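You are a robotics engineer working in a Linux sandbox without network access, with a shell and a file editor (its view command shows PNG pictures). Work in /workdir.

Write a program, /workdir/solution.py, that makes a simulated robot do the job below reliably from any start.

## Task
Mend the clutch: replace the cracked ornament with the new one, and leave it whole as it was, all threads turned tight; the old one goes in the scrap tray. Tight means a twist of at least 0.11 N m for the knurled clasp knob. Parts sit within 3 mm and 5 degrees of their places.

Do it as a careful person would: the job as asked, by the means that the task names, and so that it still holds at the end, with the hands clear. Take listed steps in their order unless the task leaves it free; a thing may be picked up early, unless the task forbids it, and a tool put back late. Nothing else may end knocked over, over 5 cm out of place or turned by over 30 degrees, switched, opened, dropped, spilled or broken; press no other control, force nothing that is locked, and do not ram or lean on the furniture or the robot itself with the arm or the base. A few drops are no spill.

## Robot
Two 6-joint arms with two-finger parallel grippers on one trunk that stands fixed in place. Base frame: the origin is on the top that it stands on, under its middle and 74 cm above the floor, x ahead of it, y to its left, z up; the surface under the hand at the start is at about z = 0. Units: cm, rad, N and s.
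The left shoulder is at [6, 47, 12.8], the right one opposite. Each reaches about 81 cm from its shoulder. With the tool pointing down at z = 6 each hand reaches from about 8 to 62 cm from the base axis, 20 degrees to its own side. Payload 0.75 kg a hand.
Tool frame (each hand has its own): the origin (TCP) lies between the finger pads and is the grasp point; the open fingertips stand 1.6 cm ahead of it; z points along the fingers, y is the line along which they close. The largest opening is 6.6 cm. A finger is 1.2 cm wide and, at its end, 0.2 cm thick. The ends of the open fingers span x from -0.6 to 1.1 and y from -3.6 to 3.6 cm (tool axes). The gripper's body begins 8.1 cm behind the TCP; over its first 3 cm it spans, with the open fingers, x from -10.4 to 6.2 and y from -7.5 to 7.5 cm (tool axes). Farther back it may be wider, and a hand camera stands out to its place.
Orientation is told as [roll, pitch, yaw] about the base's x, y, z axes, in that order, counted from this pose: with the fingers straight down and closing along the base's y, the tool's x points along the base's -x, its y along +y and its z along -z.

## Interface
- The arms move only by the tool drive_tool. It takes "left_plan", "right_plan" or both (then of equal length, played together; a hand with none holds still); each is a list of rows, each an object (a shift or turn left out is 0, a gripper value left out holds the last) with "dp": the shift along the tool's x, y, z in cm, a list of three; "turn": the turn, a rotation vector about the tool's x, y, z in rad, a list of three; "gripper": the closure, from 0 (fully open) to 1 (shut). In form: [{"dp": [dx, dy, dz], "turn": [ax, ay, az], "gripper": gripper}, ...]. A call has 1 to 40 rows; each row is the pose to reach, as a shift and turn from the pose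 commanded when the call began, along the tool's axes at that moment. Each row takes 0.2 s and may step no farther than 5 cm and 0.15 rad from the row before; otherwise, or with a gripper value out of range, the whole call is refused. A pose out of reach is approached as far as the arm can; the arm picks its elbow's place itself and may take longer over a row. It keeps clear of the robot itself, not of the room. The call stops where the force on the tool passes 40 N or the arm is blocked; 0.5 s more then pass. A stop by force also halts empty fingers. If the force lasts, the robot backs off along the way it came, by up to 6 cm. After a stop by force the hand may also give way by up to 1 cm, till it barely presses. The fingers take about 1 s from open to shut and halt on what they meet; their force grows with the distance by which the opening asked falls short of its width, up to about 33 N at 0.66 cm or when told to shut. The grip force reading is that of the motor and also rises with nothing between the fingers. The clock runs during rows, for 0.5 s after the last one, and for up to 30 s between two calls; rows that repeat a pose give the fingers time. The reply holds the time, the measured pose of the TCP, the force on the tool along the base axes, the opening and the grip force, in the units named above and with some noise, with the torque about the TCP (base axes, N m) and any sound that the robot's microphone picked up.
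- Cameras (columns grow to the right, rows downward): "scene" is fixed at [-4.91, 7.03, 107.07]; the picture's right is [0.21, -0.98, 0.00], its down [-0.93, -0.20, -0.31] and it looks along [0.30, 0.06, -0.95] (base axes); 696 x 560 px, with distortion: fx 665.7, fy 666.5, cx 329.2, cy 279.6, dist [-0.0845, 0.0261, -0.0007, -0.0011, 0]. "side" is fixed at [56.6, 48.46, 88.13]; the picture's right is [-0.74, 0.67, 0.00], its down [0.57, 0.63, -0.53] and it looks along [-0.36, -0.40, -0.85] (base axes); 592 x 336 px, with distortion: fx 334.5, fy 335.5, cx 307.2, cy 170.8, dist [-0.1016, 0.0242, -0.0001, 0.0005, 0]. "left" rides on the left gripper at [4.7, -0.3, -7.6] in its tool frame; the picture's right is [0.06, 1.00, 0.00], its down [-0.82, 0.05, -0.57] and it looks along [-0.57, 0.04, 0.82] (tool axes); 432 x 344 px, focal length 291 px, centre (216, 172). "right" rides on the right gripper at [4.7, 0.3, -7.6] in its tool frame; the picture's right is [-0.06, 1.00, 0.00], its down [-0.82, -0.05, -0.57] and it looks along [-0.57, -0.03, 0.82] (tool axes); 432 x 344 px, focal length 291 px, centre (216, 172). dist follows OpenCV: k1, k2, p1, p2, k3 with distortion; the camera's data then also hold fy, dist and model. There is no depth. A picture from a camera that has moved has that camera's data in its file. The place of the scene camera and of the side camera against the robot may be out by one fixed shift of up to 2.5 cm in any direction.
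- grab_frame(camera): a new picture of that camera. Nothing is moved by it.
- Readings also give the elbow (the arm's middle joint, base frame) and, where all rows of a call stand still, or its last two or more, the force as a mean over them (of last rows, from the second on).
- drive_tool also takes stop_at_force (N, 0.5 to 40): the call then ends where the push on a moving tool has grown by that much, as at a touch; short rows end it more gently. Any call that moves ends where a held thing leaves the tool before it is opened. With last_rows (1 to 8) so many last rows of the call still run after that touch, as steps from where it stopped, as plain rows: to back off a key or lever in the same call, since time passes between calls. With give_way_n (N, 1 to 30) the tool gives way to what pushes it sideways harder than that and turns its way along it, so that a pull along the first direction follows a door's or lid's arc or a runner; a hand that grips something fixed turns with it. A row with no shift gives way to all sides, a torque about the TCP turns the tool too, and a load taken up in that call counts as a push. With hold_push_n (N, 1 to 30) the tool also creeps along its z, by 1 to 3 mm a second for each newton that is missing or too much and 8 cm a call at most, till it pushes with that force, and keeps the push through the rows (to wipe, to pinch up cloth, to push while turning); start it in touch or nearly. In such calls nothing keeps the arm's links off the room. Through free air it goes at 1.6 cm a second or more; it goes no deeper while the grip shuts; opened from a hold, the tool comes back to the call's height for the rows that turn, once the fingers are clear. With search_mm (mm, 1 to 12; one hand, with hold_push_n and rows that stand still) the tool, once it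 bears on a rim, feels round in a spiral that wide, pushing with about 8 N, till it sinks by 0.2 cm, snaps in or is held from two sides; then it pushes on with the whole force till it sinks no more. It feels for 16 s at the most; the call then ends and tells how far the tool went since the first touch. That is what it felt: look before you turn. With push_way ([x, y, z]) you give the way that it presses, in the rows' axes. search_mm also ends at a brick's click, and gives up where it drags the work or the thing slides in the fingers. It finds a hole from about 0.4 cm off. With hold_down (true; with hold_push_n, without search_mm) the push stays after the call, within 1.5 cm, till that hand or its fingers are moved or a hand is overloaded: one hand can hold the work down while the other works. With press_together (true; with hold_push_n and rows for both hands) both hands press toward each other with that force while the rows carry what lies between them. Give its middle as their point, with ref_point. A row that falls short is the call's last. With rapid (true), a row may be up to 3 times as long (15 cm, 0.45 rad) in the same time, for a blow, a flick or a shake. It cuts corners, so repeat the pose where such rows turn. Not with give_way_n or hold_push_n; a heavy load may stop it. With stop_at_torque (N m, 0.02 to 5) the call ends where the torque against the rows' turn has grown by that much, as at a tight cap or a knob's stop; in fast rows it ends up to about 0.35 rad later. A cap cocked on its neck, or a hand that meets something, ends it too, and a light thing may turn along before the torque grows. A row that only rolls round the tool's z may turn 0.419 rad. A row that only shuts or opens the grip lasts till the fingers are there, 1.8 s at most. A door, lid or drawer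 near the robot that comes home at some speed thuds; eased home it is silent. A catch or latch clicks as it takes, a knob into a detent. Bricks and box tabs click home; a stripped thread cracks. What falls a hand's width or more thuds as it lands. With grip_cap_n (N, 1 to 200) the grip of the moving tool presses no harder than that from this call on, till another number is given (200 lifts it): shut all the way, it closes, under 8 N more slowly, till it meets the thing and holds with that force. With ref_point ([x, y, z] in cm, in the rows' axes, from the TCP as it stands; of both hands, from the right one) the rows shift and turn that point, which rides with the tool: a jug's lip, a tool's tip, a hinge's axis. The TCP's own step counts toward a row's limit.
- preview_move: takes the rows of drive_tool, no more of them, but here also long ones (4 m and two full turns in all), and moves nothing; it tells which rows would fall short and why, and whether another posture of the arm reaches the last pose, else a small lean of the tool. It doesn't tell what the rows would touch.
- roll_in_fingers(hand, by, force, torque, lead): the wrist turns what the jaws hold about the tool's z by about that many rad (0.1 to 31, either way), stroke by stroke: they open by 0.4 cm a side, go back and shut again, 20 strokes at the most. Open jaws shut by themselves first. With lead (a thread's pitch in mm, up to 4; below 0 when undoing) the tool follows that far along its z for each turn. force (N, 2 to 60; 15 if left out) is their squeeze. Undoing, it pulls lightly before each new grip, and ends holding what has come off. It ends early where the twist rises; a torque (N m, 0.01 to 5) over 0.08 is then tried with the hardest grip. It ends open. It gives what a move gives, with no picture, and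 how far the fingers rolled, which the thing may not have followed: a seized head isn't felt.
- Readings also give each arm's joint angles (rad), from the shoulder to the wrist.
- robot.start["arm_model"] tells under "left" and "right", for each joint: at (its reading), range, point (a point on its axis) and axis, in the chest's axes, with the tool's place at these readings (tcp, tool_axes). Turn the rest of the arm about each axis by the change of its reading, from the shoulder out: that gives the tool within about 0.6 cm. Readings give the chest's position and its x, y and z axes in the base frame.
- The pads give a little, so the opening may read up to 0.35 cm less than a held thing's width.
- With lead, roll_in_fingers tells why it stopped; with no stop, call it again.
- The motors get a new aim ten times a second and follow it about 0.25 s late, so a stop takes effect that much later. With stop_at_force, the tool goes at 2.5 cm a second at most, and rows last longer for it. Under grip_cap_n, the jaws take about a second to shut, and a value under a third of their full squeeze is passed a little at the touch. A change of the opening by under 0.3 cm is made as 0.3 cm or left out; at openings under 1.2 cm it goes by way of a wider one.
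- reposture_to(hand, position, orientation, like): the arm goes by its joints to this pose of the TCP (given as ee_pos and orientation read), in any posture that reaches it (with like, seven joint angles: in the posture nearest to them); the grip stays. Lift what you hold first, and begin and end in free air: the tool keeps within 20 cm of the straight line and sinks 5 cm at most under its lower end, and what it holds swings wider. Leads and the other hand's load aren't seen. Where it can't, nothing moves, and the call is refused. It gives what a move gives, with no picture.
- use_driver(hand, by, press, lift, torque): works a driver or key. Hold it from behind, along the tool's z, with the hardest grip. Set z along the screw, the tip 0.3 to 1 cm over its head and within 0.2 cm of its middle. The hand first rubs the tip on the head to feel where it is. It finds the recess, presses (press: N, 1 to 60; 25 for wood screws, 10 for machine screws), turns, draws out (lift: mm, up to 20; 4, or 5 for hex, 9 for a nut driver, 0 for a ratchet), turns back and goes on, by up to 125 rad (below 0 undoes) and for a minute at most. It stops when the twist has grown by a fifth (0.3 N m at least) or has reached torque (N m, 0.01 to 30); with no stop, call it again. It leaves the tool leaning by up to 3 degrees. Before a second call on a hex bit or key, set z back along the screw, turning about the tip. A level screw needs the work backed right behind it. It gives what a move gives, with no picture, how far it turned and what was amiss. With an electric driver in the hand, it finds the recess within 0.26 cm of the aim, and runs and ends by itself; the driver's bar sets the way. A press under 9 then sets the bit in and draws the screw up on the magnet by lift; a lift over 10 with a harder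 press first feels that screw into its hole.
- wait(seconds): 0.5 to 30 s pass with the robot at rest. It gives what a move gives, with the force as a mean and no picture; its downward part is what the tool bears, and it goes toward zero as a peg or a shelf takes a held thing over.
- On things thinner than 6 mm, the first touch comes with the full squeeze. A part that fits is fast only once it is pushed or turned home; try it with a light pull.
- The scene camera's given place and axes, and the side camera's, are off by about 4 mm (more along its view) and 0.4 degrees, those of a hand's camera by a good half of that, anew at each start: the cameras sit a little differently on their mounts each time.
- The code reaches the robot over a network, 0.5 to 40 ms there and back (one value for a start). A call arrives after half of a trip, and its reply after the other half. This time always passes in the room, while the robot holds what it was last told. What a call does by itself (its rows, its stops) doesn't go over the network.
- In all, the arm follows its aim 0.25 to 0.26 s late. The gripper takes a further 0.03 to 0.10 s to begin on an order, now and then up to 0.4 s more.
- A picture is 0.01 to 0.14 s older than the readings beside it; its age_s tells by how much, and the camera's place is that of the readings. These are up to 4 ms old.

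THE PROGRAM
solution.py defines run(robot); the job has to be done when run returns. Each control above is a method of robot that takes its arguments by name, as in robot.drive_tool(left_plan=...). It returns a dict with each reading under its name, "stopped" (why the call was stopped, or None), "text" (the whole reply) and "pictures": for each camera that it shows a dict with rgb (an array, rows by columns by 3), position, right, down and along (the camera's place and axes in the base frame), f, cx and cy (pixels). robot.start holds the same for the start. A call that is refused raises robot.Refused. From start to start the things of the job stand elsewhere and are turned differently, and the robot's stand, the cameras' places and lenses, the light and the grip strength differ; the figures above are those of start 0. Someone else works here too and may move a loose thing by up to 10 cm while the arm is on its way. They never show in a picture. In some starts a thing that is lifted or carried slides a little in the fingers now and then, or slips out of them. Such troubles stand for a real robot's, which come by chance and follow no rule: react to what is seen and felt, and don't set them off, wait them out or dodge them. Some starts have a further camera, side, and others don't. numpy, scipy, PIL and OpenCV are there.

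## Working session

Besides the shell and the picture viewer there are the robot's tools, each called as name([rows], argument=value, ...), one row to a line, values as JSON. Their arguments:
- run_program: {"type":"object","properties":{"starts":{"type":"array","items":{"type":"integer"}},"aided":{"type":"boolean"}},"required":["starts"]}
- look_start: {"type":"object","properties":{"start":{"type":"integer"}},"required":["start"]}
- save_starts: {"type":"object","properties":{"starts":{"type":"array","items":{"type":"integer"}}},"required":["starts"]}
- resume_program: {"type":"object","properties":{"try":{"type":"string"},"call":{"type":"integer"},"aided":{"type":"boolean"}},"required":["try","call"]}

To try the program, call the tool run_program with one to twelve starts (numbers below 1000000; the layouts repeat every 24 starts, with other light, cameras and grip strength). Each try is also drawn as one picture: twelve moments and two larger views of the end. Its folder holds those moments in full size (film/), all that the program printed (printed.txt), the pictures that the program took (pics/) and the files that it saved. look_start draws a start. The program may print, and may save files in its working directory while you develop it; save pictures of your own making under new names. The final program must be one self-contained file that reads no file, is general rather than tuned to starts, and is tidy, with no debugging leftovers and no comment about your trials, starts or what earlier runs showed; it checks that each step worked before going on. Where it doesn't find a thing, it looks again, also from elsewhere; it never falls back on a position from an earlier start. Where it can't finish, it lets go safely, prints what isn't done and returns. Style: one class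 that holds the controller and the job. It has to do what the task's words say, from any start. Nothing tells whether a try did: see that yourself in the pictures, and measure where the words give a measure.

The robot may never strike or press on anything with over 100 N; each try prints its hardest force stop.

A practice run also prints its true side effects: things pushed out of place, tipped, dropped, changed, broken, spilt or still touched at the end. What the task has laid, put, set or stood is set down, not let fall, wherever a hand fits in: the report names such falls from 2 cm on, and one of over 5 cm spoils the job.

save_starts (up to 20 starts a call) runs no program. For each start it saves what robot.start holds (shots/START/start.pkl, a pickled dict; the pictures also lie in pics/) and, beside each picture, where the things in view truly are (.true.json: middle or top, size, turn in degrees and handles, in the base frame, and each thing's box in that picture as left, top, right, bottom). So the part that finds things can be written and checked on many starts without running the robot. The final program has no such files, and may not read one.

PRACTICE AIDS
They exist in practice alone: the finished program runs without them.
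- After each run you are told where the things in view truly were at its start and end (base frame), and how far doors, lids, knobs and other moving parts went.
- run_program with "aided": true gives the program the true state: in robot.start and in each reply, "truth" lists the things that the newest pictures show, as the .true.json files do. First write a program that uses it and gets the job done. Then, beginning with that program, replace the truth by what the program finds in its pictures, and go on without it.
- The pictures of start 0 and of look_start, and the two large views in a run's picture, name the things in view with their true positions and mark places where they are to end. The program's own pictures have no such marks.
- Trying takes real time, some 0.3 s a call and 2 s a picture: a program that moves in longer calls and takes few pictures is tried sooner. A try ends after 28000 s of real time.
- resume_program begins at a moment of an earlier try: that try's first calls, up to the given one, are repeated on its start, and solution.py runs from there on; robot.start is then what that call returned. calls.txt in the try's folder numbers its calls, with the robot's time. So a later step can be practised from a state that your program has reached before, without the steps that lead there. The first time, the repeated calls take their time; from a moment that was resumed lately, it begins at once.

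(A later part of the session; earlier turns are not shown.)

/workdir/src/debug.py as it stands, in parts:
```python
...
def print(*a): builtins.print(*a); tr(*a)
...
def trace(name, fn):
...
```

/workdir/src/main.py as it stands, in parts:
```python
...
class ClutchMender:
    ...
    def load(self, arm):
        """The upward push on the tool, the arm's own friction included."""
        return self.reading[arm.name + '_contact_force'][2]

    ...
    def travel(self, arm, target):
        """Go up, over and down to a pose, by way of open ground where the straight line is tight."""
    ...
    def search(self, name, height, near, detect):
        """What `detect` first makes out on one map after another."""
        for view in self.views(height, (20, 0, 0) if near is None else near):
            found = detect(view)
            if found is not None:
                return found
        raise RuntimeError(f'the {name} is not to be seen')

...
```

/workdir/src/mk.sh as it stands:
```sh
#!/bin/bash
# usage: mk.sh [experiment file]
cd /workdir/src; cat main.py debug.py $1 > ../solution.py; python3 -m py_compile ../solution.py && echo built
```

```bash
cd /workdir; ls runs | tail -14; for d in runs/029_start*; do echo $d; grep -n "watch_held.* rel \|offer" $d/trace.txt | awk 'NR==1' | cut -c1-60 >/dev/null; python3 - "$d" <<'E'
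import sys,re
L=open(sys.argv[1]+'/trace.txt').read().splitlines()
out=[]
for i,l in enumerate(L):
    if 'travel(' in l and i+1<len(L) and 'watch_held' in L[i+1] and 'TRUE [' in L[i+1] and ' rel ' in L[i+1]:
        m=re.search(r'rel (\[.*?\]).*TRUE (\[.*?\])',L[i+1]); out.append(m.group(2))
print('   arrivals',out)
E
done
```

```text
028_start61
028_start62
029_start57
029_start59
029_start63
029_start64
029_start65
029_start66
029_start67
029_start68
029_start69
029_start70
029_start71
029_start72
runs/029_start57
   arrivals ['[ 0.3 -0.1  5.5]', '[ 0.2 -0.2  6.4]', '[0.1 0.1 6.5]']
runs/029_start59
   arrivals ['[0.  0.1 6.8]', '[ 0.  -0.3  7.3]']
runs/029_start63
   arrivals ['[ 0.3 -0.2  7. ]', '[ 0.  -0.2  6.8]']
runs/029_start64
   arrivals ['[0.  0.2 7.3]', '[0.1 0.  6.4]']
runs/029_start65
   arrivals ['[0.2 0.1 6.8]', '[ 0.1 -0.4  7.1]']
runs/029_start66
   arrivals ['[0.  0.4 7.2]', '[ 0.1 -0.2  6.3]']
runs/029_start67
   arrivals ['[0.3 0.3 5.8]', '[0.  0.2 7.2]']
runs/029_start68
   arrivals ['[0.1 0.3 6.8]', '[ 0.3 -0.1  7.1]']
runs/029_start69
   arrivals ['[0.1 0.4 5.5]', '[ 0.1 -0.2  6.2]']
runs/029_start70
   arrivals ['[ 0.3 -0.2  6.6]', '[0.1 0.2 7.1]']
runs/029_start71
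   arrivals ['[ 0.  -0.2  6.2]', '[0.1 0.4 5.8]']
runs/029_start72
   arrivals ['[-0.1  0.3  7.2]', '[ 0.1 -0.2  6.8]']
```

View /workdir/runs/029_start65/film.png

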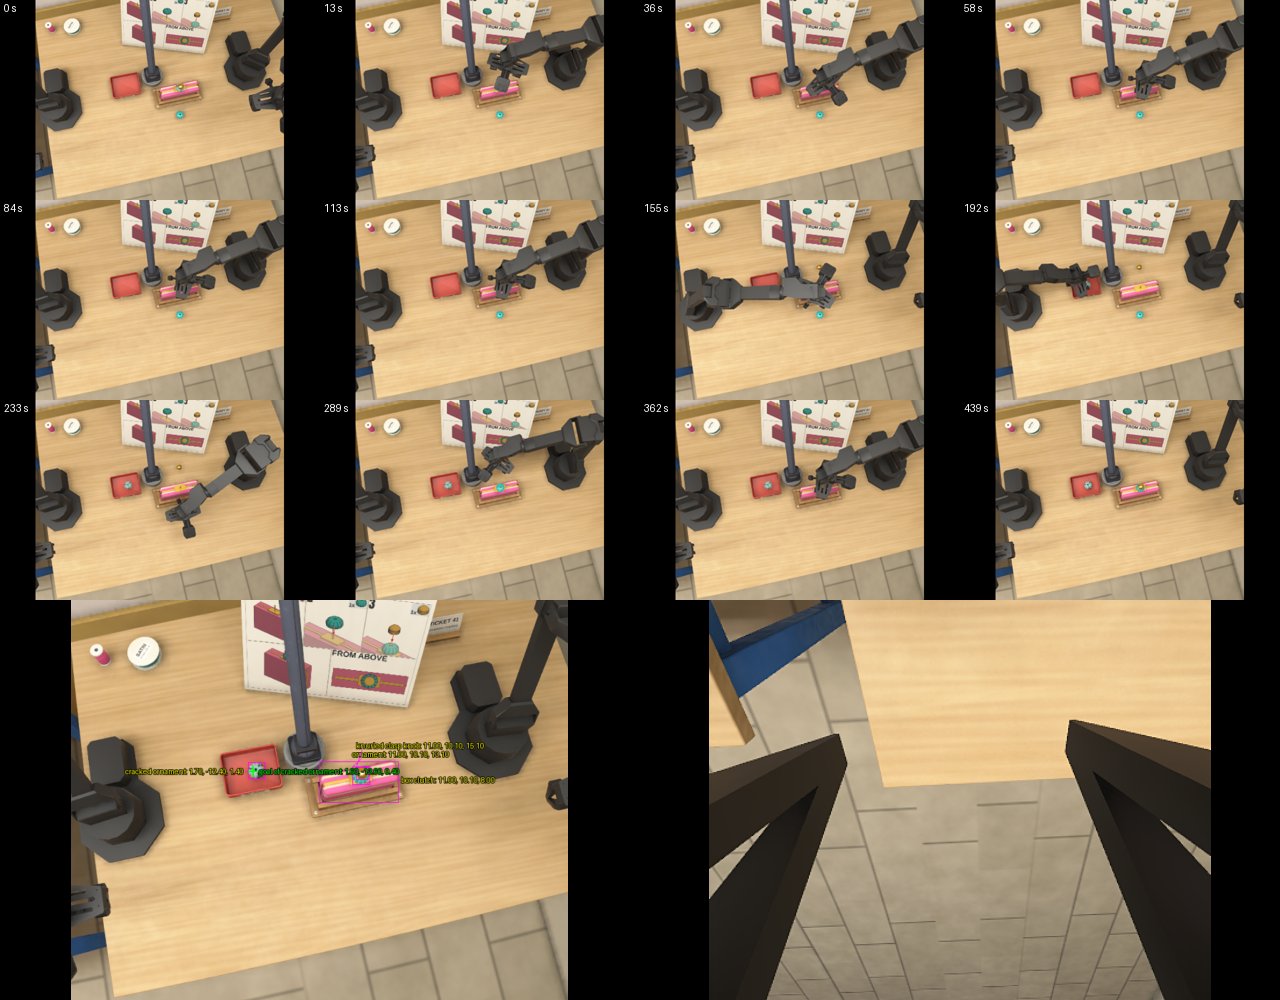

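```bash
cd /workdir; cp src/main.py solution.py; grep -n "truth\|open(\|pickle" solution.py; awk 'length>120' solution.py | wc -l
```

```text
0
```

run_program(starts=[73,74,75,76,77,78,79,80,81,82,83,84])

```text
start 73: the program ran to its end; ended at 490 s after 401 calls; force stops 0; side effects: none; picture: runs/030_start73/film.png
truly, at the start (base frame, cm): ornament middle [25.2, -13.5, 1.0], turned -37.0 degrees; knurled clasp knob middle [14.0, 5.0, 15.1], turned -90.0 degrees; cracked ornament middle [14.0, 5.0, 13.1], turned -90.0 degrees; scrap tray top [22.6, 26.1, 0.4], turned -96.0 degrees; box clutch middle [14.0, 5.0, 8.0], turned -90.0 degrees; scrap tray middle [22.6, 26.1, 1.3], turned -96.0 degrees; leaflet middle [47.4, 16.2, 13.3], turned -76.0 degrees; repair ticket middle [50.4, -28.0, 3.1], turned -90.0 degrees
truly, at the end (base frame, cm): ornament middle [14.0, 5.1, 13.1], turned -92.0 degrees; knurled clasp knob middle [14.0, 5.0, 15.1], turned -167.0 degrees; cracked ornament middle [22.7, 25.8, 1.4], turned -147.0 degrees; scrap tray top [22.6, 26.1, 0.4], turned -96.0 degrees; scrap tray middle [22.6, 26.1, 1.3], turned -96.0 degrees; repair ticket middle [50.4, -28.0, 3.1], turned -90.0 degrees; leaflet middle [47.4, 16.2, 13.3], turned -76.0 degrees; ribbon reel middle [60.8, 50.0, 1.3], turned -40.0 degrees
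The clutch is mended.

start 74: the program ran to its end; ended at 436 s after 359 calls; force stops 0; side effects: none; picture: runs/030_start74/film.png
truly, at the start (base frame, cm): ornament middle [40.6, -8.0, 1.0], turned 121.0 degrees; knurled clasp knob middle [29.0, 0.0, 15.1], turned -90.0 degrees; cracked ornament middle [29.0, 0.0, 13.1], turned -90.0 degrees; scrap tray top [28.4, 34.4, 0.4], turned -128.0 degrees; box clutch middle [29.0, 0.0, 8.0], turned -90.0 degrees; scrap tray middle [28.4, 34.4, 1.3], turned -128.0 degrees; leaflet middle [60.1, -3.4, 13.3], turned -75.0 degrees
truly, at the end (base frame, cm): ornament middle [29.0, -0.1, 13.1], turned 150.0 degrees; knurled clasp knob middle [29.0, -0.1, 15.1], turned -74.0 degrees; cracked ornament middle [29.2, 34.0, 1.4], turned -138.0 degrees; scrap tray top [28.4, 34.4, 0.4], turned -128.0 degrees; scrap tray middle [28.4, 34.4, 1.3], turned -128.0 degrees
The clutch is mended.

start 75: the program ran to its end; ended at 459 s after 374 calls; force stops 0; side effects: none; picture: runs/030_start75/film.png
truly, at the start (base frame, cm): ornament middle [38.7, 0.4, 1.0], turned -6.0 degrees; knurled clasp knob middle [29.0, 5.0, 15.1], turned -90.0 degrees; cracked ornament middle [29.0, 5.0, 13.1], turned -90.0 degrees; scrap tray top [22.2, 28.2, 0.4], turned -68.0 degrees; scrap tray middle [22.2, 28.2, 1.3], turned -68.0 degrees; leaflet middle [61.2, 11.7, 13.3], turned -98.0 degrees; box clutch middle [29.0, 5.0, 8.0], turned -90.0 degrees
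truly, at the end (base frame, cm): ornament middle [28.9, 5.1, 13.1], turned -32.0 degrees; knurled clasp knob middle [29.0, 5.1, 15.1], turned 71.0 degrees; cracked ornament middle [23.0, 28.1, 1.4], turned -129.0 degrees; scrap tray top [22.2, 28.2, 0.4], turned -68.0 degrees; scrap tray middle [22.2, 28.2, 1.3], turned -68.0 degrees
The clutch is mended.

start 76: the program ran to its end; ended at 456 s after 380 calls; force stops 0; side effects: none; picture: runs/030_start76/film.png
truly, at the start (base frame, cm): ornament middle [43.3, -4.9, 1.0], turned -160.0 degrees; knurled clasp knob middle [24.0, 5.0, 15.1], turned -90.0 degrees; cracked ornament middle [24.0, 5.0, 13.1], turned -90.0 degrees; scrap tray top [34.9, 27.1, 0.4], turned -70.0 degrees; box clutch middle [24.0, 5.0, 8.0], turned -90.0 degrees; scrap tray middle [34.9, 27.1, 1.3], turned -70.0 degrees; leaflet middle [64.4, 10.1, 13.3], turned -95.0 degrees
truly, at the end (base frame, cm): ornament middle [24.0, 5.1, 13.1], turned -91.0 degrees; knurled clasp knob middle [23.9, 5.1, 15.1], turned 70.0 degrees; cracked ornament middle [34.6, 27.1, 1.4], turned -128.0 degrees; scrap tray top [34.9, 27.1, 0.4], turned -70.0 degrees; scrap tray middle [34.9, 27.1, 1.3], turned -70.0 degrees
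The clutch is mended.

start 77: the program ran to its end; ended at 428 s after 350 calls; force stops 0; side effects: none; picture: runs/030_start77/film.png
truly, at the start (base frame, cm): ornament middle [27.6, -13.5, 1.0], turned -17.0 degrees; knurled clasp knob middle [24.0, 5.0, 15.1], turned -90.0 degrees; cracked ornament middle [24.0, 5.0, 13.1], turned -90.0 degrees; scrap tray top [23.8, 33.3, 0.4], turned -110.0 degrees; box clutch middle [24.0, 5.0, 8.0], turned -90.0 degrees; scrap tray middle [23.8, 33.3, 1.3], turned -110.0 degrees; leaflet middle [63.5, 8.8, 13.3], turned -97.0 degrees
truly, at the end (base frame, cm): ornament middle [24.0, 5.0, 13.1], turned 59.0 degrees; knurled clasp knob middle [24.0, 5.0, 15.1], turned 86.0 degrees; cracked ornament middle [24.1, 32.8, 1.4], turned -130.0 degrees; scrap tray top [23.8, 33.3, 0.4], turned -110.0 degrees; scrap tray middle [23.8, 33.3, 1.3], turned -110.0 degrees
The clutch is mended.

start 78: the program ran to its end; ended at 483 s after 410 calls; force stops 0; side effects: none; picture: runs/030_start78/film.png
truly, at the start (base frame, cm): ornament middle [16.6, -20.5, 1.0], turned 36.0 degrees; knurled clasp knob middle [24.0, 0.0, 15.1], turned -90.0 degrees; cracked ornament middle [24.0, 0.0, 13.1], turned -90.0 degrees; scrap tray top [17.6, 25.8, 0.4], turned -79.0 degrees; box clutch middle [24.0, 0.0, 8.0], turned -90.0 degrees; scrap tray middle [17.6, 25.8, 1.3], turned -79.0 degrees; leaflet middle [67.1, 0.7, 13.3], turned -93.0 degrees
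truly, at the end (base frame, cm): ornament middle [24.0, -0.1, 13.1], turned -30.0 degrees; knurled clasp knob middle [24.0, -0.1, 15.1], turned -68.0 degrees; cracked ornament middle [18.5, 24.4, 1.4], turned -134.0 degrees; scrap tray top [17.6, 25.8, 0.4], turned -79.0 degrees; scrap tray middle [17.6, 25.8, 1.3], turned -79.0 degrees; repair ticket middle [60.4, -33.0, 3.1], turned -90.0 degrees
The clutch is mended.

start 79: the program ran to its end; ended at 499 s after 401 calls; force stops 0; side effects: none; picture: runs/030_start79/film.png
truly, at the start (base frame, cm): ornament middle [27.1, 11.7, 1.0], turned -75.0 degrees; knurled clasp knob middle [11.0, 10.0, 15.1], turned 90.0 degrees; cracked ornament middle [11.0, 10.0, 13.1], turned 90.0 degrees; scrap tray top [19.7, -13.3, 0.4], turned 90.0 degrees; box clutch middle [11.0, 10.0, 8.0], turned 90.0 degrees
truly, at the end (base frame, cm): ornament middle [11.0, 10.0, 13.1], turned -33.0 degrees; knurled clasp knob middle [11.0, 10.0, 15.1], turned -31.0 degrees; cracked ornament middle [20.0, -13.7, 1.4], turned 23.0 degrees; scrap tray top [19.7, -13.3, 0.4], turned 90.0 degrees; scrap tray middle [19.7, -13.3, 1.3], turned 90.0 degrees; box clutch middle [11.0, 10.0, 8.0], turned 89.0 degrees
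Could not take the knob off: the knob slipped out of the fingers.
Could not put the cracked ornament in the tray: the cracked ornament slipped out of the fingers.
The clutch is mended.

start 80: the program ran to its end; ended at 435 s after 350 calls; force stops 0; side effects: none; picture: runs/030_start80/film.png
truly, at the start (base frame, cm): ornament middle [20.5, -18.1, 1.0], turned 101.0 degrees; knurled clasp knob middle [29.0, -5.0, 15.1], turned -90.0 degrees; cracked ornament middle [29.0, -5.0, 13.1], turned -90.0 degrees; scrap tray top [40.9, 22.8, 0.4], turned -60.0 degrees; box clutch middle [29.0, -5.0, 8.0], turned -90.0 degrees; scrap tray middle [40.9, 22.8, 1.3], turned -60.0 degrees; leaflet middle [70.6, -9.5, 13.3], turned -87.0 degrees
truly, at the end (base frame, cm): ornament middle [29.1, -5.1, 13.1], turned 89.0 degrees; knurled clasp knob middle [29.0, -5.1, 15.1], turned -64.0 degrees; cracked ornament middle [40.9, 22.7, 1.4], turned -105.0 degrees; scrap tray top [40.5, 23.0, 0.4], turned -61.0 degrees; scrap tray middle [40.5, 23.0, 1.3], turned -61.0 degrees
The clutch is mended.

start 81: the program ran to its end; ended at 436 s after 335 calls; force stops 0; side effects: none; picture: runs/030_start81/film.png
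truly, at the start (base frame, cm): ornament middle [18.8, -4.8, 1.0], turned 50.0 degrees; knurled clasp knob middle [29.0, 0.0, 15.1], turned -90.0 degrees; cracked ornament middle [29.0, 0.0, 13.1], turned -90.0 degrees; scrap tray top [38.7, 32.8, 0.4], turned -83.0 degrees; box clutch middle [29.0, 0.0, 8.0], turned -90.0 degrees; scrap tray middle [38.7, 32.8, 1.3], turned -83.0 degrees
truly, at the end (base frame, cm): ornament middle [29.0, -0.1, 13.1], turned -120.0 degrees; knurled clasp knob middle [29.0, 0.0, 15.1], turned 72.0 degrees; cracked ornament middle [39.2, 32.5, 1.4], turned -126.0 degrees; scrap tray top [38.7, 32.8, 0.4], turned -83.0 degrees; scrap tray middle [38.7, 32.8, 1.3], turned -83.0 degrees
The clutch is mended.

start 82: the program ran to its end; ended at 444 s after 369 calls; force stops 0; side effects: none; picture: runs/030_start82/film.png
truly, at the start (base frame, cm): ornament middle [43.3, 0.7, 1.0], turned -177.0 degrees; knurled clasp knob middle [29.0, 10.0, 15.1], turned -90.0 degrees; cracked ornament middle [29.0, 10.0, 13.1], turned -90.0 degrees; scrap tray top [24.4, 36.5, 0.4], turned -84.0 degrees; box clutch middle [29.0, 10.0, 8.0], turned -90.0 degrees; scrap tray middle [24.4, 36.5, 1.3], turned -84.0 degrees; leaflet middle [63.1, 21.6, 13.3], turned -79.0 degrees
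truly, at the end (base frame, cm): ornament middle [28.9, 10.1, 13.1], turned -121.0 degrees; knurled clasp knob middle [29.0, 10.1, 15.1], turned 74.0 degrees; cracked ornament middle [24.1, 35.8, 1.4], turned -116.0 degrees; scrap tray top [24.4, 36.5, 0.4], turned -84.0 degrees; scrap tray middle [24.4, 36.5, 1.3], turned -84.0 degrees; box clutch middle [29.0, 10.1, 8.0], turned -90.0 degrees
The clutch is mended.

start 83: the program ran to its end; ended at 498 s after 400 calls; force stops 0; side effects: none; picture: runs/030_start83/film.png
truly, at the start (base frame, cm): ornament middle [30.8, -15.4, 1.0], turned -24.0 degrees; knurled clasp knob middle [29.0, 10.0, 15.1], turned -90.0 degrees; cracked ornament middle [29.0, 10.0, 13.1], turned -90.0 degrees; scrap tray top [24.2, 35.5, 0.4], turned -68.0 degrees; box clutch middle [29.0, 10.0, 8.0], turned -90.0 degrees; scrap tray middle [24.2, 35.5, 1.3], turned -68.0 degrees; leaflet middle [61.0, 12.0, 13.3], turned -92.0 degrees
truly, at the end (base frame, cm): ornament middle [29.0, 10.0, 13.1], turned 28.0 degrees; knurled clasp knob middle [29.0, 10.0, 15.1], turned 60.0 degrees; cracked ornament middle [23.8, 35.1, 1.4], turned -118.0 degrees; scrap tray top [24.2, 35.5, 0.4], turned -68.0 degrees; scrap tray middle [24.2, 35.5, 1.3], turned -68.0 degrees; box clutch middle [29.0, 10.0, 8.0], turned -90.0 degrees
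Could not fit the new ornament: the left hand cannot look there.
The clutch is mended.

start 84: the program ran to its end; ended at 501 s after 403 calls; force stops 0; side effects: none; picture: runs/030_start84/film.png
truly, at the start (base frame, cm): ornament middle [15.7, -19.0, 1.0], turned 71.0 degrees; knurled clasp knob middle [29.0, 0.0, 15.1], turned -90.0 degrees; cracked ornament middle [29.0, 0.0, 13.1], turned -90.0 degrees; scrap tray top [21.6, 22.2, 0.4], turned -93.0 degrees; box clutch middle [29.0, 0.0, 8.0], turned -90.0 degrees; scrap tray middle [21.6, 22.2, 1.3], turned -93.0 degrees; leaflet middle [66.4, -2.2, 13.3], turned -92.0 degrees
truly, at the end (base frame, cm): ornament middle [29.0, 0.0, 13.1], turned 7.0 degrees; knurled clasp knob middle [29.0, -0.1, 15.1], turned -108.0 degrees; cracked ornament middle [21.8, 21.2, 1.4], turned -154.0 degrees; scrap tray top [21.6, 22.2, 0.4], turned -93.0 degrees; scrap tray middle [21.6, 22.2, 1.3], turned -93.0 degrees
Could not fit the new ornament: the new ornament is not where it was.
The clutch is mended.
```

```bash
cd /workdir; cat dev/tr.sh; grep -n "yaw" runs/029_start59/trace.txt | sed -e 's/ hits.*rel/ rel/' | awk '{print}' | grep -v "^$" | cut -c1-230 | sed -n 8,40p
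```

```text
#!/bin/bash
# tr.sh RUN from to : trace lines whose first call number is within the range
awk -v a=$2 -v b=$3 '{s=$0; sub(/^ */,"",s); if (match(s,/^\[[0-9]+-[0-9]+/)) {split(substr(s,2,RLENGTH-1),q,"-"); n=q[2]} if (n>=a && n<=b) print s}' /workdir/runs/$1/trace.txt | grep -v "plan(\|park(\|use(\|grip_pose\|watch_both\|travel(\|face(" | sed 's/ sd \[[^]]*\]//; s/ -> None//' | cut -c1-${4:-230}
46:      [53-53 t66] grasp(left,knob,T[27.14  9.17 15.42]z[0.4 0. ]) -> None rel [ 0.04 -0.04  3.14] tilt 0.1 TRUE [0.  0.  3.1] tilt 0 yaw 174.0 cl [29.0, 10.0, 8.0] 0 undone 11.0 tw 0.09 open 2.34 F [2.3, -2.5, 2.1] M [-0.03, 0.
48:    [54-54 t69] stroke(left,2.60) -> True rel [-0.11 -0.1   3.17] tilt 0.8 TRUE [0.  0.  3.2] tilt 0 yaw 111.0 cl [28.9, 10.0, 8.0] 0 undone 16.1 tw -0.13 open 2.34 F [1.7, -1.0, 1.1] M [0.12, -0.01, -0.13]
50:      [60-60 t76] grasp(left,knob,T[27.14  9.17 15.48]z[0.4 0. ]) -> None rel [ 0.13 -0.01  3.21] tilt 0.2 TRUE [0.  0.  3.2] tilt 0 yaw 112.0 cl [28.9, 10.0, 8.0] 0 undone 16.1 tw 0.06 open 2.38 F [1.5, -2.5, 1.4] M [0.21, -0.
52:    [61-61 t80] stroke(left,2.60) -> True rel [ 0.08 -0.14  3.29] tilt 0.6 TRUE [0.1 0.  3.2] tilt 0 yaw 49.0 cl [28.9, 10.0, 8.0] 0 undone 21.3 tw -0.03 open 2.38 F [0.9, -3.4, 2.1] M [0.05, -0.02, -0.03]
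54:      [64-64 t85] grasp(left,knob,T[27.14  9.17 15.55]z[0.4 0. ]) -> None rel [-0.01 -0.04  3.27] tilt 0.1 TRUE [0.  0.  3.2] tilt 0 yaw 47.0 cl [29.0, 10.0, 8.0] 0 undone 21.3 tw -0.02 open 2.29 F [-1.2, 0.9, 0.1] M [-0.07, 0.
56:    [65-65 t88] stroke(left,2.60) -> True rel [-0.08 -0.01  3.27] tilt 0.7 TRUE [0.  0.  3.3] tilt 0 yaw -17.0 cl [29.0, 10.0, 8.0] 0 undone 26.5 tw -0.09 open 2.29 F [-0.4, 2.5, 1.0] M [-0.02, -0.04, -0.09]
58:      [72-72 t97] grasp(left,knob,T[27.14  9.17 15.62]z[0.4 0. ]) -> None rel [0.02 0.   3.34] tilt 0.0 TRUE [0.  0.  3.3] tilt 0 yaw -17.0 cl [29.0, 10.0, 8.0] 0 undone 26.5 tw 0.06 open 2.37 F [-1.8, 4.2, 0.6] M [-0.07, -0.04
60:    [73-73 t100] stroke(left,2.60) -> True rel [ 0.05 -0.05  3.37] tilt 0.8 TRUE [0.  0.  3.4] tilt 0 yaw -79.0 cl [29.0, 10.0, 8.0] 0 undone 31.7 tw -0.08 open 2.37 F [-0.5, 2.4, 0.2] M [0.03, -0.1, -0.08]
63:      [79-79 t108] grasp(left,knob,T[27.14  9.17 15.68]z[0.4 0. ]) -> None rel [ 0.15 -0.05  3.4 ] tilt 0.3 TRUE [0.  0.  3.4] tilt 0 yaw -79.0 cl [29.0, 10.0, 8.0] 0 undone 31.7 tw -0.04 open 2.4 F [-0.9, 1.9, -0.9] M [0.08, -
65:    [80-80 t111] stroke(left,2.60) -> True rel [-0.03 -0.09  3.46] tilt 0.6 TRUE [0.1 0.  3.4] tilt 0 yaw -142.0 cl [28.9, 10.0, 8.0] 0 undone 36.9 tw -0.11 open 2.38 F [-1.6, 2.1, -0.2] M [0.09, -0.02, -0.11]
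67:      [89-89 t121] grasp(left,knob,T[27.14  9.17 15.75]z[0.4 0. ]) -> None rel [0.1  0.04 3.47] tilt 0.0 TRUE [0.  0.  3.4] tilt 0 yaw -142.0 cl [28.9, 10.0, 8.0] 0 undone 36.9 tw 0.01 open 2.33 F [0.0, -1.7, -0.6] M [0.04, 0.0
69:    [90-90 t124] stroke(left,2.60) -> True rel [ 0.02 -0.16  3.47] tilt 0.7 TRUE [0.  0.  3.5] tilt 0 yaw 155.0 cl [28.9, 10.0, 8.0] 0 undone 42.1 tw -0.07 open 2.33 F [0.9, -0.8, -0.2] M [0.04, 0.06, -0.07]
70:      [91-96 t129] slide(left,[ 0.18 -0.12  0.88],T[27.12  9.17 12.28]z[0.4 0. ],4.07,0.15) -> True rel [0.08 0.09 4.18] tilt 1.0 TRUE [0.  0.1 4.1] tilt 0 yaw 156.0 cl [28.9, 10.1, 8.0] 0
71:      [98-97 t129] watch_held(left,..) -> True rel [-0.06  0.15  4.29] tilt 1.1 TRUE [0.  0.1 4.1] tilt 0 yaw 156.0 cl [28.9, 10.1, 8.0] 0
72:      [98-97 t129] watch_clutch(left,..,True) -> True rel [-0.03  0.06  4.21] tilt 1.4 TRUE [0.  0.1 4.1] tilt 0 yaw 156.0 cl [28.9, 10.1, 8.0] 0
73:      [98-100 t131] slide(left,[ 0.18 -0.12  0.88],T[27.12  9.17 12.28]z[0.4 0. ],4.60,0.15) -> True rel [-0.14 -0.02  4.56] tilt 1.5 TRUE [-0.1  0.   4.4] tilt 0 yaw 156.0 cl [28.9, 10.1, 8.0] 0
74:      [102-101 t131] watch_held(left,..) -> True rel [-0.14 -0.02  4.56] tilt 1.5 TRUE [-0.1  0.   4.5] tilt 0 yaw 156.0 cl [28.9, 10.1, 8.0] 0
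75:      [102-101 t131] watch_clutch(left,..,True) -> True rel [-0.14 -0.03  4.55] tilt 1.7 TRUE [-0.1  0.   4.5] tilt 0 yaw 156.0 cl [28.9, 10.1, 8.0] 0
78:          [102-101 t131] plan(knob,[[16.11  9.04  1.1 ]],[left],[-0.01]) -> {arm=left lean=-0.01 yaws=[-2.51]}
89:      [119-118 t154] plan(cracked ornament,[[27.07  9.28 13.38],[22.41 34.09  1.4 ]],[left,right]) -> {arm=left lean=0 yaws=[-0.16,-0.67]}
92:          [120-119 t157] plan(cracked ornament,[[27.07  9.28 13.38]],[left],[0]) -> {arm=left lean=0 yaws=[-0.16]}
100:      [130-130 t170] grasp(left,cracked ornament,T[27.01  9.23 13.32]z[0.2 0.1]) -> None rel [-0.05  0.02  0.96] tilt 0.2 TRUE [0.  0.1 1. ] tilt 0 yaw -89.0 cl [28.9, 10.1, 8.0] 0 undone 42.1 tw -0.03 open 3.61 F [-1.4, 2.8, 
101:        [131-134 t173] slide(left,[ 0.26 -0.05  1.  ],T[27.01  9.23 12.32]z[0.2 0.1],1.56,0.15) -> True rel [-0.08  0.03  1.52] tilt 0.7 TRUE [0.  0.1 1.6] tilt 0 yaw -89.0 cl [28.9, 10.1, 8.0] 0
102:        [136-135 t173] watch_held(left,..) -> True rel [-0.11  0.1   1.73] tilt 0.7 TRUE [0.  0.1 1.6] tilt 0 yaw -89.0 cl [28.9, 10.1, 8.0] 0
103:        [136-135 t173] watch_clutch(left,..,True) -> True rel [-0.09  0.1   1.64] tilt 1.1 TRUE [0.  0.1 1.6] tilt 0 yaw -89.0 cl [28.9, 10.1, 8.0] 0
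104:        [136-150 t184] slide(left,[ 0.26 -0.05  1.  ],T[27.01  9.23 12.32]z[0.2 0.1],4.60,0.15) -> True rel [-0.11  0.01  4.77] tilt 1.4 TRUE [0.  0.  4.7] tilt 1 yaw -89.0 cl [28.9, 10.1, 8.0] 0
105:        [152-151 t184] watch_held(left,..) -> True rel [-0.1   0.01  4.76] tilt 1.8 TRUE [0.  0.  4.7] tilt 1 yaw -89.0 cl [28.9, 10.1, 8.0] 0
106:        [152-151 t184] watch_clutch(left,..,True) -> True rel [-0.05 -0.    4.83] tilt 1.9 TRUE [0.  0.  4.7] tilt 1 yaw -89.0 cl [28.9, 10.1, 8.0] 0
108:    [119-151 t184] take_old_ornament_off() -> {arm=left lean=0 yaws=[-0.16,-0.67]}
109:        [152-151 t184] plan(cracked ornament,[[22.41 34.09  1.5 ]],[left],[0]) -> {arm=left lean=0 yaws=[-0.67]}
124:      [175-174 t208] plan(new ornament,[[ 28.74 -15.94   1.  ],[26.93  9.24 13.35]],[left,right],[0,0.15,0.30,0.45,0.60,-0.30]) -> {arm=left lean=0.45 yaws=[-1.22,-0.16]}
132:        [183-182 t222] plan(new ornament,[[ 28.22 -16.28   1.23]],[left],[0.45]) -> {arm=left lean=0.45 yaws=[-1.23]}
133:          [183-182 t222] plan(new ornament,[[ 28.22 -16.28   1.23]],[left],[0.45]) -> {arm=left lean=0.45 yaws=[-1.23]}
```

```bash
cd /workdir; cat dev/lg.py | head -30; python3 - <<'E'
import pickle,glob
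import numpy as np
for d in sorted(glob.glob('runs/02[789]_start*')):
    log=[e for e in pickle.load(open(d+'/log.pkl','rb')) if e[0]!='state']
    seq=[];cl=None
    for i,(n,k,r) in enumerate(log):
        T={t['name']:t for t in r.get('truth',[]) if 'centre' in t}
        if 'box clutch' in T: cl=T['box clutch']
        if 'ornament' in T and cl and T['ornament']['centre'][2]>12.5 and np.hypot(*(np.array(T['ornament']['centre'])-cl['centre'])[:2])<0.6:
            y=(T['ornament']['yaw']-cl['yaw']+15)%30-15
            s=(round(T['ornament']['centre'][2],1),round(y))
            if not seq or seq[-1][1]!=s: seq.append((i,s))
    print(d[5:],' '.join(f'{i}:{z}/{y}' for i,(z,y) in seq[-9:]))
E
```

```text
import sys; sys.path.insert(0,'/workdir/src')
from common import *
import main as M
from main import *
np.set_printoptions(precision=3,suppress=True,linewidth=180)
TN={'knob': 'knurled clasp knob', 'new ornament': 'ornament','cracked ornament':'cracked ornament'}
def frames(run):
    """pictures with the readings before them and the arm state after them"""
    L=rlog(run); out=[]; last=None; n=-1; T={}
    for i,(name,k,r) in enumerate(L):
        if name=='state': continue
        n+=1
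        for t in r.get('truth',[]):
            if 'centre' in t: T[t['name']]=t
        if 'left_ee_pos' in r: last=r
        if name=='grab_frame':
            cam=k['camera']; st=None
            if cam in ('left','right'):
                c=[j for j in range(len(L)) if L[j][0]=='state' and pickle.loads(L[j][2]['state']).name==cam]
                nxt=next((j for j in range(i+1,len(L)) if L[j][0]=='drive_tool'),len(L))
                a=[j for j in c if j>nxt]; b=[j for j in c if j<nxt]
                st=(pickle.loads(L[b[-1]][2]['state']) if b else None,pickle.loads(L[a[0]][2]['state']) if a else None)
            out.append(SimpleNamespace(n=n,cam=cam,p=r['pictures'][cam],read=last,T=dict(T),before=st and st[0],after=st and st[1]))
    return L[0][2],out
class Fake:
    def __init__(s,st): s.start=st
def over(p,pts,c=None,r=90,s=4,col=(255,0,0),gamma=1):
    u=project(p,pts); c=np.round(u.mean(0) if c is None else c).astype(int)
    im=crop((255*(p['rgb']/255.)**gamma).astype(np.uint8),c,r,s)
    for q in (u-c+r+.5)*s-.5: cv2.circle(im,tuple(np.round(q).astype(int)),1,col,-1)
027_start41 319:13.4/2 320:13.3/2 321:13.1/2 337:13.2/1 338:13.1/1 358:13.1/2 362:13.1/1 363:13.1/2 383:13.1/1
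027_start42 316:13.3/1 317:13.4/1 318:13.7/1 320:13.7/0 321:13.5/0 322:13.2/0 323:13.1/0 365:13.2/0 366:13.1/0
027_start43 279:13.7/0 283:13.4/0 284:13.1/0 308:13.2/0 309:13.1/0 319:13.2/0 320:13.1/0 363:13.1/1 364:13.1/0
027_start44 824:15.9/-6 826:16.6/-6 827:16.6/-7 828:16.6/-6 829:16.6/-7 831:16.5/-6 833:16.5/-7 835:12.7/-8 837:12.7/-9
027_start45 301:13.2/4 302:13.5/4 303:13.7/4 305:13.3/4 306:13.2/4 309:13.1/4 333:13.1/5 339:13.2/4 340:13.1/4
027_start46 288:13.4/-4 289:13.7/-4 290:13.9/-4 293:13.7/-4 294:13.3/-4 295:13.2/-4 296:13.1/-4 334:13.1/-5 346:13.1/-4
027_start47 229:15.1/0 230:15.0/0 231:14.2/0 232:14.0/0 233:13.7/0 234:13.6/0 235:13.4/0 236:13.1/0 1458:13.1/-1
027_start48 337:13.1/-2 343:13.1/-1 344:13.1/-2 353:13.2/-2 354:13.1/-2 357:13.2/-2 358:13.1/-1 362:13.2/-2 363:13.1/-1
027_start49 323:13.2/0 324:13.1/0 336:13.1/-1 342:13.2/0 343:13.1/0 345:13.1/-1 346:13.1/0 356:13.1/-1 369:13.1/0
027_start50 315:13.7/-1 316:13.2/-1 317:13.1/-1 336:13.2/-1 338:13.1/-1 344:13.1/-2 349:13.2/-2 350:13.1/-2 353:13.1/-1
027_start51 301:13.6/3 302:13.7/3 304:13.6/3 305:13.1/3 325:13.1/4 331:13.1/3 368:13.2/3 369:13.1/3 387:13.1/2
027_start52 341:13.1/-4 343:13.1/-5 349:13.2/-5 350:13.1/-6 355:13.2/-6 356:13.1/-6 366:13.2/-6 367:13.1/-5 379:13.1/-6
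028_start44 309:13.6/0 310:13.2/0 312:13.1/0 333:13.2/0 334:13.1/0 355:13.1/-1 369:13.1/0 370:13.1/-1 371:13.1/0
028_start47 314:13.7/0 317:13.3/0 318:13.1/0 329:13.2/0 330:13.1/0 351:13.1/-1 356:13.1/0 360:13.1/-1 377:13.1/0
028_start53 328:13.6/1 329:13.7/1 333:13.5/1 334:13.2/1 336:13.1/1 358:13.2/1 359:13.1/1 377:13.1/0 416:13.1/1
028_start54 294:13.2/1 296:13.1/1 310:13.4/1 317:14.0/1 320:13.8/1 321:13.3/1 322:13.1/1 348:13.2/1 349:13.1/2
028_start55 326:13.5/-4 327:13.2/-4 328:13.1/-4 335:13.1/-5 339:13.1/-4 344:13.1/-5 348:13.1/-4 349:13.1/-5 351:13.1/-4
028_start56 325:13.2/0 326:13.3/0 327:13.4/0 328:13.7/-1 331:13.3/-1 333:13.1/-1 348:13.1/0 349:13.1/-1 396:13.1/0
028_start57 304:13.2/-2 305:13.1/-1 309:13.5/-1 310:13.1/2 323:13.2/2 324:13.1/2 329:13.2/3 330:13.1/2 349:13.1/3
028_start58 292:13.3/0 293:13.2/0 294:13.1/0 308:13.2/0 309:13.1/0 324:13.2/0 325:13.1/0 331:13.1/-1 336:13.1/0
028_start59 792:13.8/-2 795:13.6/-2 796:13.4/-2 797:13.2/-2 798:13.1/-2 829:13.1/-1 830:13.1/-2 834:13.1/-1 840:13.1/-2
028_start60 307:13.1/2 310:13.1/3 311:13.1/2 317:13.1/3 335:13.2/3 336:13.1/4 339:13.1/5 340:13.1/4 358:13.1/5
028_start61 318:13.6/0 319:13.4/0 320:13.1/0 332:13.2/1 333:13.1/0 346:13.2/0 347:13.1/1 353:13.2/1 354:13.1/1
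028_start62 342:13.1/5 346:13.1/6 367:13.2/6 368:13.1/6 374:13.2/6 375:13.1/5 387:13.1/6 388:13.1/5 389:13.1/6
029_start57 229:13.2/1 230:13.1/1 288:13.1/6 329:13.1/4 341:13.2/4 343:13.5/4 344:13.7/4 347:13.3/4 348:13.1/4
029_start59 296:13.5/-7 297:13.6/-7 298:13.7/-7 301:13.5/-7 302:13.3/-7 303:13.2/-7 305:13.1/-7 335:13.1/-6 336:13.1/-7
029_start63 310:13.1/0 311:13.1/-1 323:13.1/0 324:13.1/-1 328:13.1/0 332:13.2/-1 333:13.1/-1 336:13.1/0 350:13.1/-1
029_start64 329:13.1/-1 336:13.2/-1 337:13.1/-1 341:13.2/-2 342:13.1/-2 350:13.2/-2 351:13.1/-2 354:13.1/-1 369:13.1/-2
029_start65 291:13.2/-1 292:13.1/-1 307:13.1/0 313:13.2/-1 314:13.1/-1 318:13.1/0 325:13.1/-1 335:13.1/0 349:13.1/-1
029_start66 303:13.2/0 304:13.3/1 305:13.6/1 307:13.7/0 310:13.7/1 311:13.2/1 312:13.1/1 313:13.1/0 321:13.1/1
029_start67 310:13.2/-2 311:13.1/-2 314:13.1/-1 320:13.2/-2 321:13.1/-2 325:13.2/-1 326:13.1/-1 329:13.2/-1 330:13.1/-1
029_start68 334:13.1/-1 337:13.2/-1 338:13.1/-1 341:13.2/-2 342:13.1/-2 345:13.2/-1 346:13.1/-2 349:13.2/-2 350:13.1/-1
029_start69 351:13.1/-1 356:13.1/-2 361:13.2/-1 362:13.1/-1 368:13.1/-2 380:13.2/-2 381:13.1/-2 384:13.2/-2 385:13.1/-1
029_start70 307:13.1/-1 325:13.1/0 326:13.1/-1 332:13.1/0 337:13.2/-1 338:13.1/-1 352:13.2/-1 353:13.1/-1 371:13.1/0
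029_start71 362:13.1/-1 375:13.1/0 395:13.1/-1 403:13.3/-1 404:13.1/-1 414:13.2/-1 415:13.1/-1 443:13.1/0 444:13.1/-1
029_start72 303:13.1/0 308:13.1/-1 309:13.2/-1 310:13.1/-1 318:13.2/-1 319:13.1/-1 333:13.2/0 334:13.1/0 348:13.1/-1
```

```bash
cd /workdir; python3 - <<'E'
import pickle,glob
import numpy as np
for d in sorted(glob.glob('runs/02[789]_start*')):
    log=[e for e in pickle.load(open(d+'/log.pkl','rb')) if e[0]!='state']
    seq=[];cl=None; rel=None
    for i,(n,k,r) in enumerate(log):
        T={t['name']:t for t in r.get('truth',[]) if 'centre' in t}
        if 'box clutch' in T: cl=T['box clutch']
        if 'ornament' in T and cl and T['ornament']['centre'][2]>12.5 and np.hypot(*(np.array(T['ornament']['centre'])-cl['centre'])[:2])<0.6:
            y=(T['ornament']['yaw']-cl['yaw']+15)%30-15
            seq.append((i,T['ornament']['centre'][2],round(y),k))
    if not seq: continue
    def first(f): return next(((s[0],s[2]) for s in seq if f(s)),None)
    op=[j for j,s in enumerate(seq) if 'gripper' in str(s[3])]
    if not op: continue
    j=op[0]
    if abs(seq[-1][2])>=3: print(d[5:],'arr',first(lambda s:s[1]<19.5),'16.3',first(lambda s:s[1]<16.3),'15',first(lambda s:s[1]<15),'before open',seq[j-1][:3],'open',seq[j][:3],'after',seq[min(j+3,len(seq)-1)][:3],'end',seq[-1][:3])
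E
dev/tr.sh 029_start59 195 240 250
```

```text
027_start44 arr (214, -1) 16.3 (215, -1) 15 (304, 0) before open (216, 16.2, -1) open (217, 16.2, -1) after (271, 17.9, -1) end (838, 12.7, -9)
027_start45 arr (186, 1) 16.3 (187, 0) 15 (214, 0) before open (224, 13.1, 0) open (225, 13.1, 0) after (228, 13.1, 0) end (380, 13.1, 4)
027_start46 arr (195, -9) 16.3 (198, -1) 15 (219, 0) before open (228, 13.1, 0) open (229, 13.1, -1) after (232, 13.1, -1) end (374, 13.1, -4)
027_start52 arr (201, 0) 16.3 (215, 0) 15 (226, -1) before open (234, 13.2, -1) open (235, 13.1, -2) after (238, 13.1, -2) end (389, 13.1, -6)
028_start55 arr (222, -1) 16.3 (236, 0) 15 (249, 0) before open (256, 13.1, -1) open (257, 13.1, -1) after (260, 13.1, -1) end (385, 13.1, -4)
028_start57 arr (183, -1) 16.3 (186, 0) 15 (203, -1) before open (213, 13.1, -1) open (214, 13.1, -1) after (217, 13.1, -1) end (361, 13.1, 3)
028_start60 arr (181, 1) 16.3 (182, 1) 15 (215, 0) before open (223, 13.1, 0) open (224, 13.1, 0) after (227, 13.1, 0) end (370, 13.1, 5)
028_start62 arr (224, 1) 16.3 (237, 0) 15 (247, 0) before open (257, 13.1, 0) open (258, 13.1, 0) after (261, 13.1, 0) end (397, 13.1, 6)
029_start57 arr (205, 0) 16.3 (216, 1) 15 (223, 1) before open (234, 13.1, 1) open (235, 13.1, 1) after (238, 13.1, 1) end (439, 13.1, 4)
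029_start59 arr (198, -4) 16.3 (213, -1) 15 (223, -6) before open (233, 13.2, -6) open (234, 13.1, -7) after (237, 13.1, -7) end (366, 13.1, -7)
[197-196 t233] watch_held(left,..) -> True hits 17 share 0.95 held T[0.25 0.02 0.9 ]z[-24.4  -0.3] TRUE [30.7, -15.1, 2.6] tilt 1
[175-196 t233] pick_up(left,new ornament,0.45) -> True
[175-196 t233] fetch(new ornament,[26.93  9.24 13.35],[left,right]) -> {arm=left lean=0.45 yaws=[-1.22,-0.16]}
[201-200 t239] watch_held(left,..) -> True hits 16 share 0.85 held T[ 0.27 -0.01  0.93]z[-23.3  -7.6] rel [-0.08  0.14  6.82] tilt 7.2 TRUE [0.  0.1 6.8] tilt 6 yaw 27.0 cl [28.9, 10.1, 8.0] 0
[201-200 t239] watch_clutch(left,..,True) -> True hits 82 share 0.90 clutch T[26.98  9.28 12.21]z[0.5 0.7] rel [-0.11  0.06  6.98] tilt 7.6 TRUE [0.  0.1 6.8] tilt 6 yaw 27.0 cl [28.9, 10.1, 8.0] 0
[201-203 t242] settle(left,T[26.93  9.53 18.66]z[ 20.9 -13. ]) miss [-0.02 -0.06  0.02] [ 0.08 -0.14 -0.04]
[205-204 t242] watch_held(left,..) -> True hits 16 share 0.85 held T[ 0.26 -0.01  0.93]z[-22.9  -7.5] rel [ 0.04 -0.    5.53] tilt 0.9 TRUE [0.1 0.1 5.3] tilt 2 yaw 29.0 cl [28.9, 10.1, 8.0] 0
[205-204 t242] watch_clutch(left,..,False) -> True hits 103 share 0.91 clutch T[27.04  9.35 12.22]z[0.4 0.9] rel [-0.06  0.    5.51] tilt 0.7 TRUE [0.1 0.1 5.3] tilt 2 yaw 29.0 cl [28.9, 10.1, 8.0] 0
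[205-214 t250] slide(left,[0.66 0.12 1.84],T[27.04  9.35 12.22]z[0.4 0.9],3.05) -> True rel [0.05 0.19 3.97] tilt 1.3 TRUE [0.1 0.2 3.9] tilt 2 yaw 29.0 cl [28.9, 10.1, 8.0] 0
[216-215 t250] watch_held(left,..) -> True hits 16 share 0.85 held T[ 0.27 -0.01  0.92]z[-23.   -7.7] rel [0.04 0.2  3.97] tilt 1.2 TRUE [0.1 0.2 3.9] tilt 2 yaw 29.0 cl [28.9, 10.1, 8.0] 0
[216-215 t250] watch_clutch(left,..,False) -> True hits 100 share 0.75 clutch T[27.01  9.4  12.28]z[0.4 0.3] rel [0.09 0.16 3.95] tilt 1.6 TRUE [0.1 0.2 3.9] tilt 2 yaw 29.0 cl [28.9, 10.1, 8.0] 0
[216-216 t251] centre(left,[0.67 0.13 1.83],T[27.01  9.4  12.28]z[0.4 0.3],0.06) rel [0.01 0.07 3.92] tilt 1.8 TRUE [0.1 0.1 3.8] tilt 2 yaw 29.0 cl [28.9, 10.1, 8.0] 0
[217-221 t255] slide(left,[0.67 0.13 1.83],T[27.01  9.4  12.28]z[0.4 0.3],2.20,0.10,0.18) -> True rel [-0.04 -0.    3.11] tilt 1.7 TRUE [0.  0.1 3. ] tilt 1 yaw 24.0 cl [28.9, 10.1, 8.0] 0
[223-222 t255] watch_held(left,..) -> True hits 15 share 0.81 held T[ 0.23 -0.02  0.94]z[-23.8  -8.6] rel [-0.   -0.02  3.12] tilt 0.5 TRUE [0.  0.1 3. ] tilt 1 yaw 24.0 cl [28.9, 10.1, 8.0] 0
[223-222 t255] watch_clutch(left,..,True) -> True hits 95 share 0.73 clutch T[27.02  9.36 12.31]z[0.2 0.1] rel [-0.02  0.02  3.09] tilt 0.4 TRUE [0.  0.1 3. ] tilt 1 yaw 24.0 cl [28.9, 10.1, 8.0] 0
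[223-222 t255] caught(left) -> True
[197-222 t255] offer(left,-0.16,0.45)
[223-233 t263] slide(left,[0.65 0.13 1.83],T[27.02  9.36 12.31]z[0.2 0.1],-0.50,0.15) -> False rel [ 0.16 -0.03  1.15] tilt 1.4 TRUE [0.2 0.  1.1] tilt 1 yaw 24.0 cl [29.0, 10.1, 8.0] 1
[240-239 t271] watch_clutch(left,..,True) -> True hits 115 share 0.98 clutch T[27.02  9.23 12.36]z[ 0.2 -0. ]
[236-239 t271] height_on_stud(left,new ornament) -> 0.06 hits 17 share 0.64
[172-239 t271] fit_new_ornament(False)
```

```bash
cd /workdir; python3 - <<'E'
import pickle,glob,os
import numpy as np
for d in sorted(glob.glob('runs/0[12]*_start*')):
    if not os.path.exists(d+'/log.pkl'): continue
    try: log=[e for e in pickle.load(open(d+'/log.pkl','rb')) if e[0]!='state']
    except Exception as e: continue
    T={}; hist=[]
    for i,(n,k,r) in enumerate(log):
        for t in r.get('truth',[]):
            if 'centre' in t: T[t['name']]=t
        hist.append(dict(T))
    for i,(n,k,r) in enumerate(log):
        if 'left the tool' in str(r.get('stopped')):
            side='left' if 'left_plan' in k else 'right'
            cl=hist[-1].get('box clutch',{}).get('centre',[0,0,0])
            p=np.array(r[side+'_ee_pos'])
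            out=[]
            for name in ('knurled clasp knob','ornament','cracked ornament'):
                a,b=hist[max(i-1,0)].get(name),hist[min(i+12,len(hist)-1)].get(name)
                if a and b and np.linalg.norm(np.array(a['centre'])-b['centre'])>0.5: out.append((name[:7],np.round(np.array(a['centre'])-[cl[0],cl[1],0],1).tolist(),np.round(np.array(b['centre'])-[cl[0],cl[1],0],1).tolist(),b['tilt']))
            print(d[5:],i,'hand',np.round(p-[cl[0],cl[1],0]),out)
E
```

```text
014_start0 40 hand [-1.  0. 16.] [('knurled', [0.1, 0.2, 15.1], [0.4, -0.1, 15.4], 3), ('ornamen', [0.0, 0.3, 13.1], [0.3, 0.0, 13.4], 3)]
017_start6 90 hand [-6.  3. 21.] [('knurled', [-1.9, 2.1, 18.9], [-10.6, -6.2, 1.0], 170)]
019_start11 279 hand [-2. -2. 17.] []
019_start2 71 hand [-1. 45. 28.] [('knurled', [-0.4, -0.2, 15.6], [-9.3, -14.7, 1.2], 83)]
019_start22 361 hand [ 1. -1. 17.] []
019_start8 320 hand [ 0. -1. 17.] []
019_start9 95 hand [-7.  3. 21.] [('knurled', [-0.2, 0.4, 20.6], [-6.5, 2.6, 1.0], 0)]
024_start2 87 hand [-1. 45. 28.] [('knurled', [-0.2, -0.2, 16.4], [-26.4, -14.0, 1.0], 0)]
024_start20 82 hand [-4.  1. 20.] [('knurled', [0.2, 0.3, 19.3], [-14.0, -2.5, 1.0], 0)]
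025_start31 106 hand [-1.  1. 17.] []
025_start31 137 hand [-0.  0. 17.] []
025_start9 259 hand [-11.   6.  18.] [('knurled', [-11.3, 5.9, 2.6], [-7.0, 5.8, 1.0], 174)]
027_start41 80 hand [ 1.  1. 20.] [('knurled', [0.1, -0.1, 16.7], [0.1, 0.0, 15.6], 0)]
027_start44 479 hand [ 5. -1.  5.] [('knurled', [5.5, -3.2, 1.0], [5.1, -2.6, 1.0], 0)]
027_start44 628 hand [-2. -5. 16.] [('knurled', [-1.8, -5.8, 3.3], [-1.7, -5.9, 1.0], 180)]
027_start47 96 hand [-11.  -3.  21.] [('knurled', [-0.2, -0.4, 20.9], [-10.6, -2.3, 1.0], 0)]
027_start47 278 hand [-10. -11.  21.] [('knurled', [-9.9, -7.6, 20.2], [-9.4, -4.9, 1.0], 0)]
027_start47 670 hand [-10. -14.   4.] [('knurled', [-9.8, -13.0, 1.0], [-9.9, -13.8, 1.0], 0)]
027_start47 904 hand [ -9. -13.   3.] [('knurled', [-9.2, -12.7, 1.2], [-7.8, -12.8, 1.0], 0)]
027_start47 1458 hand [ 0. -1. 18.] []
028_start59 244 hand [-12.  -1.  13.] [('knurled', [-11.2, 0.4, 2.8], [-9.6, -3.0, 1.0], 170)]
028_start59 447 hand [-11.   1.   7.] [('knurled', [-9.1, 3.7, 19.3], [-7.4, 4.2, 1.0], 179)]
029_start65 85 hand [-13.   5.   7.] [('knurled', [-13.2, 4.0, 19.8], [-13.2, 4.2, 1.0], 0)]
```

```bash
cd /workdir; src/mk.sh
```

```text
built
```

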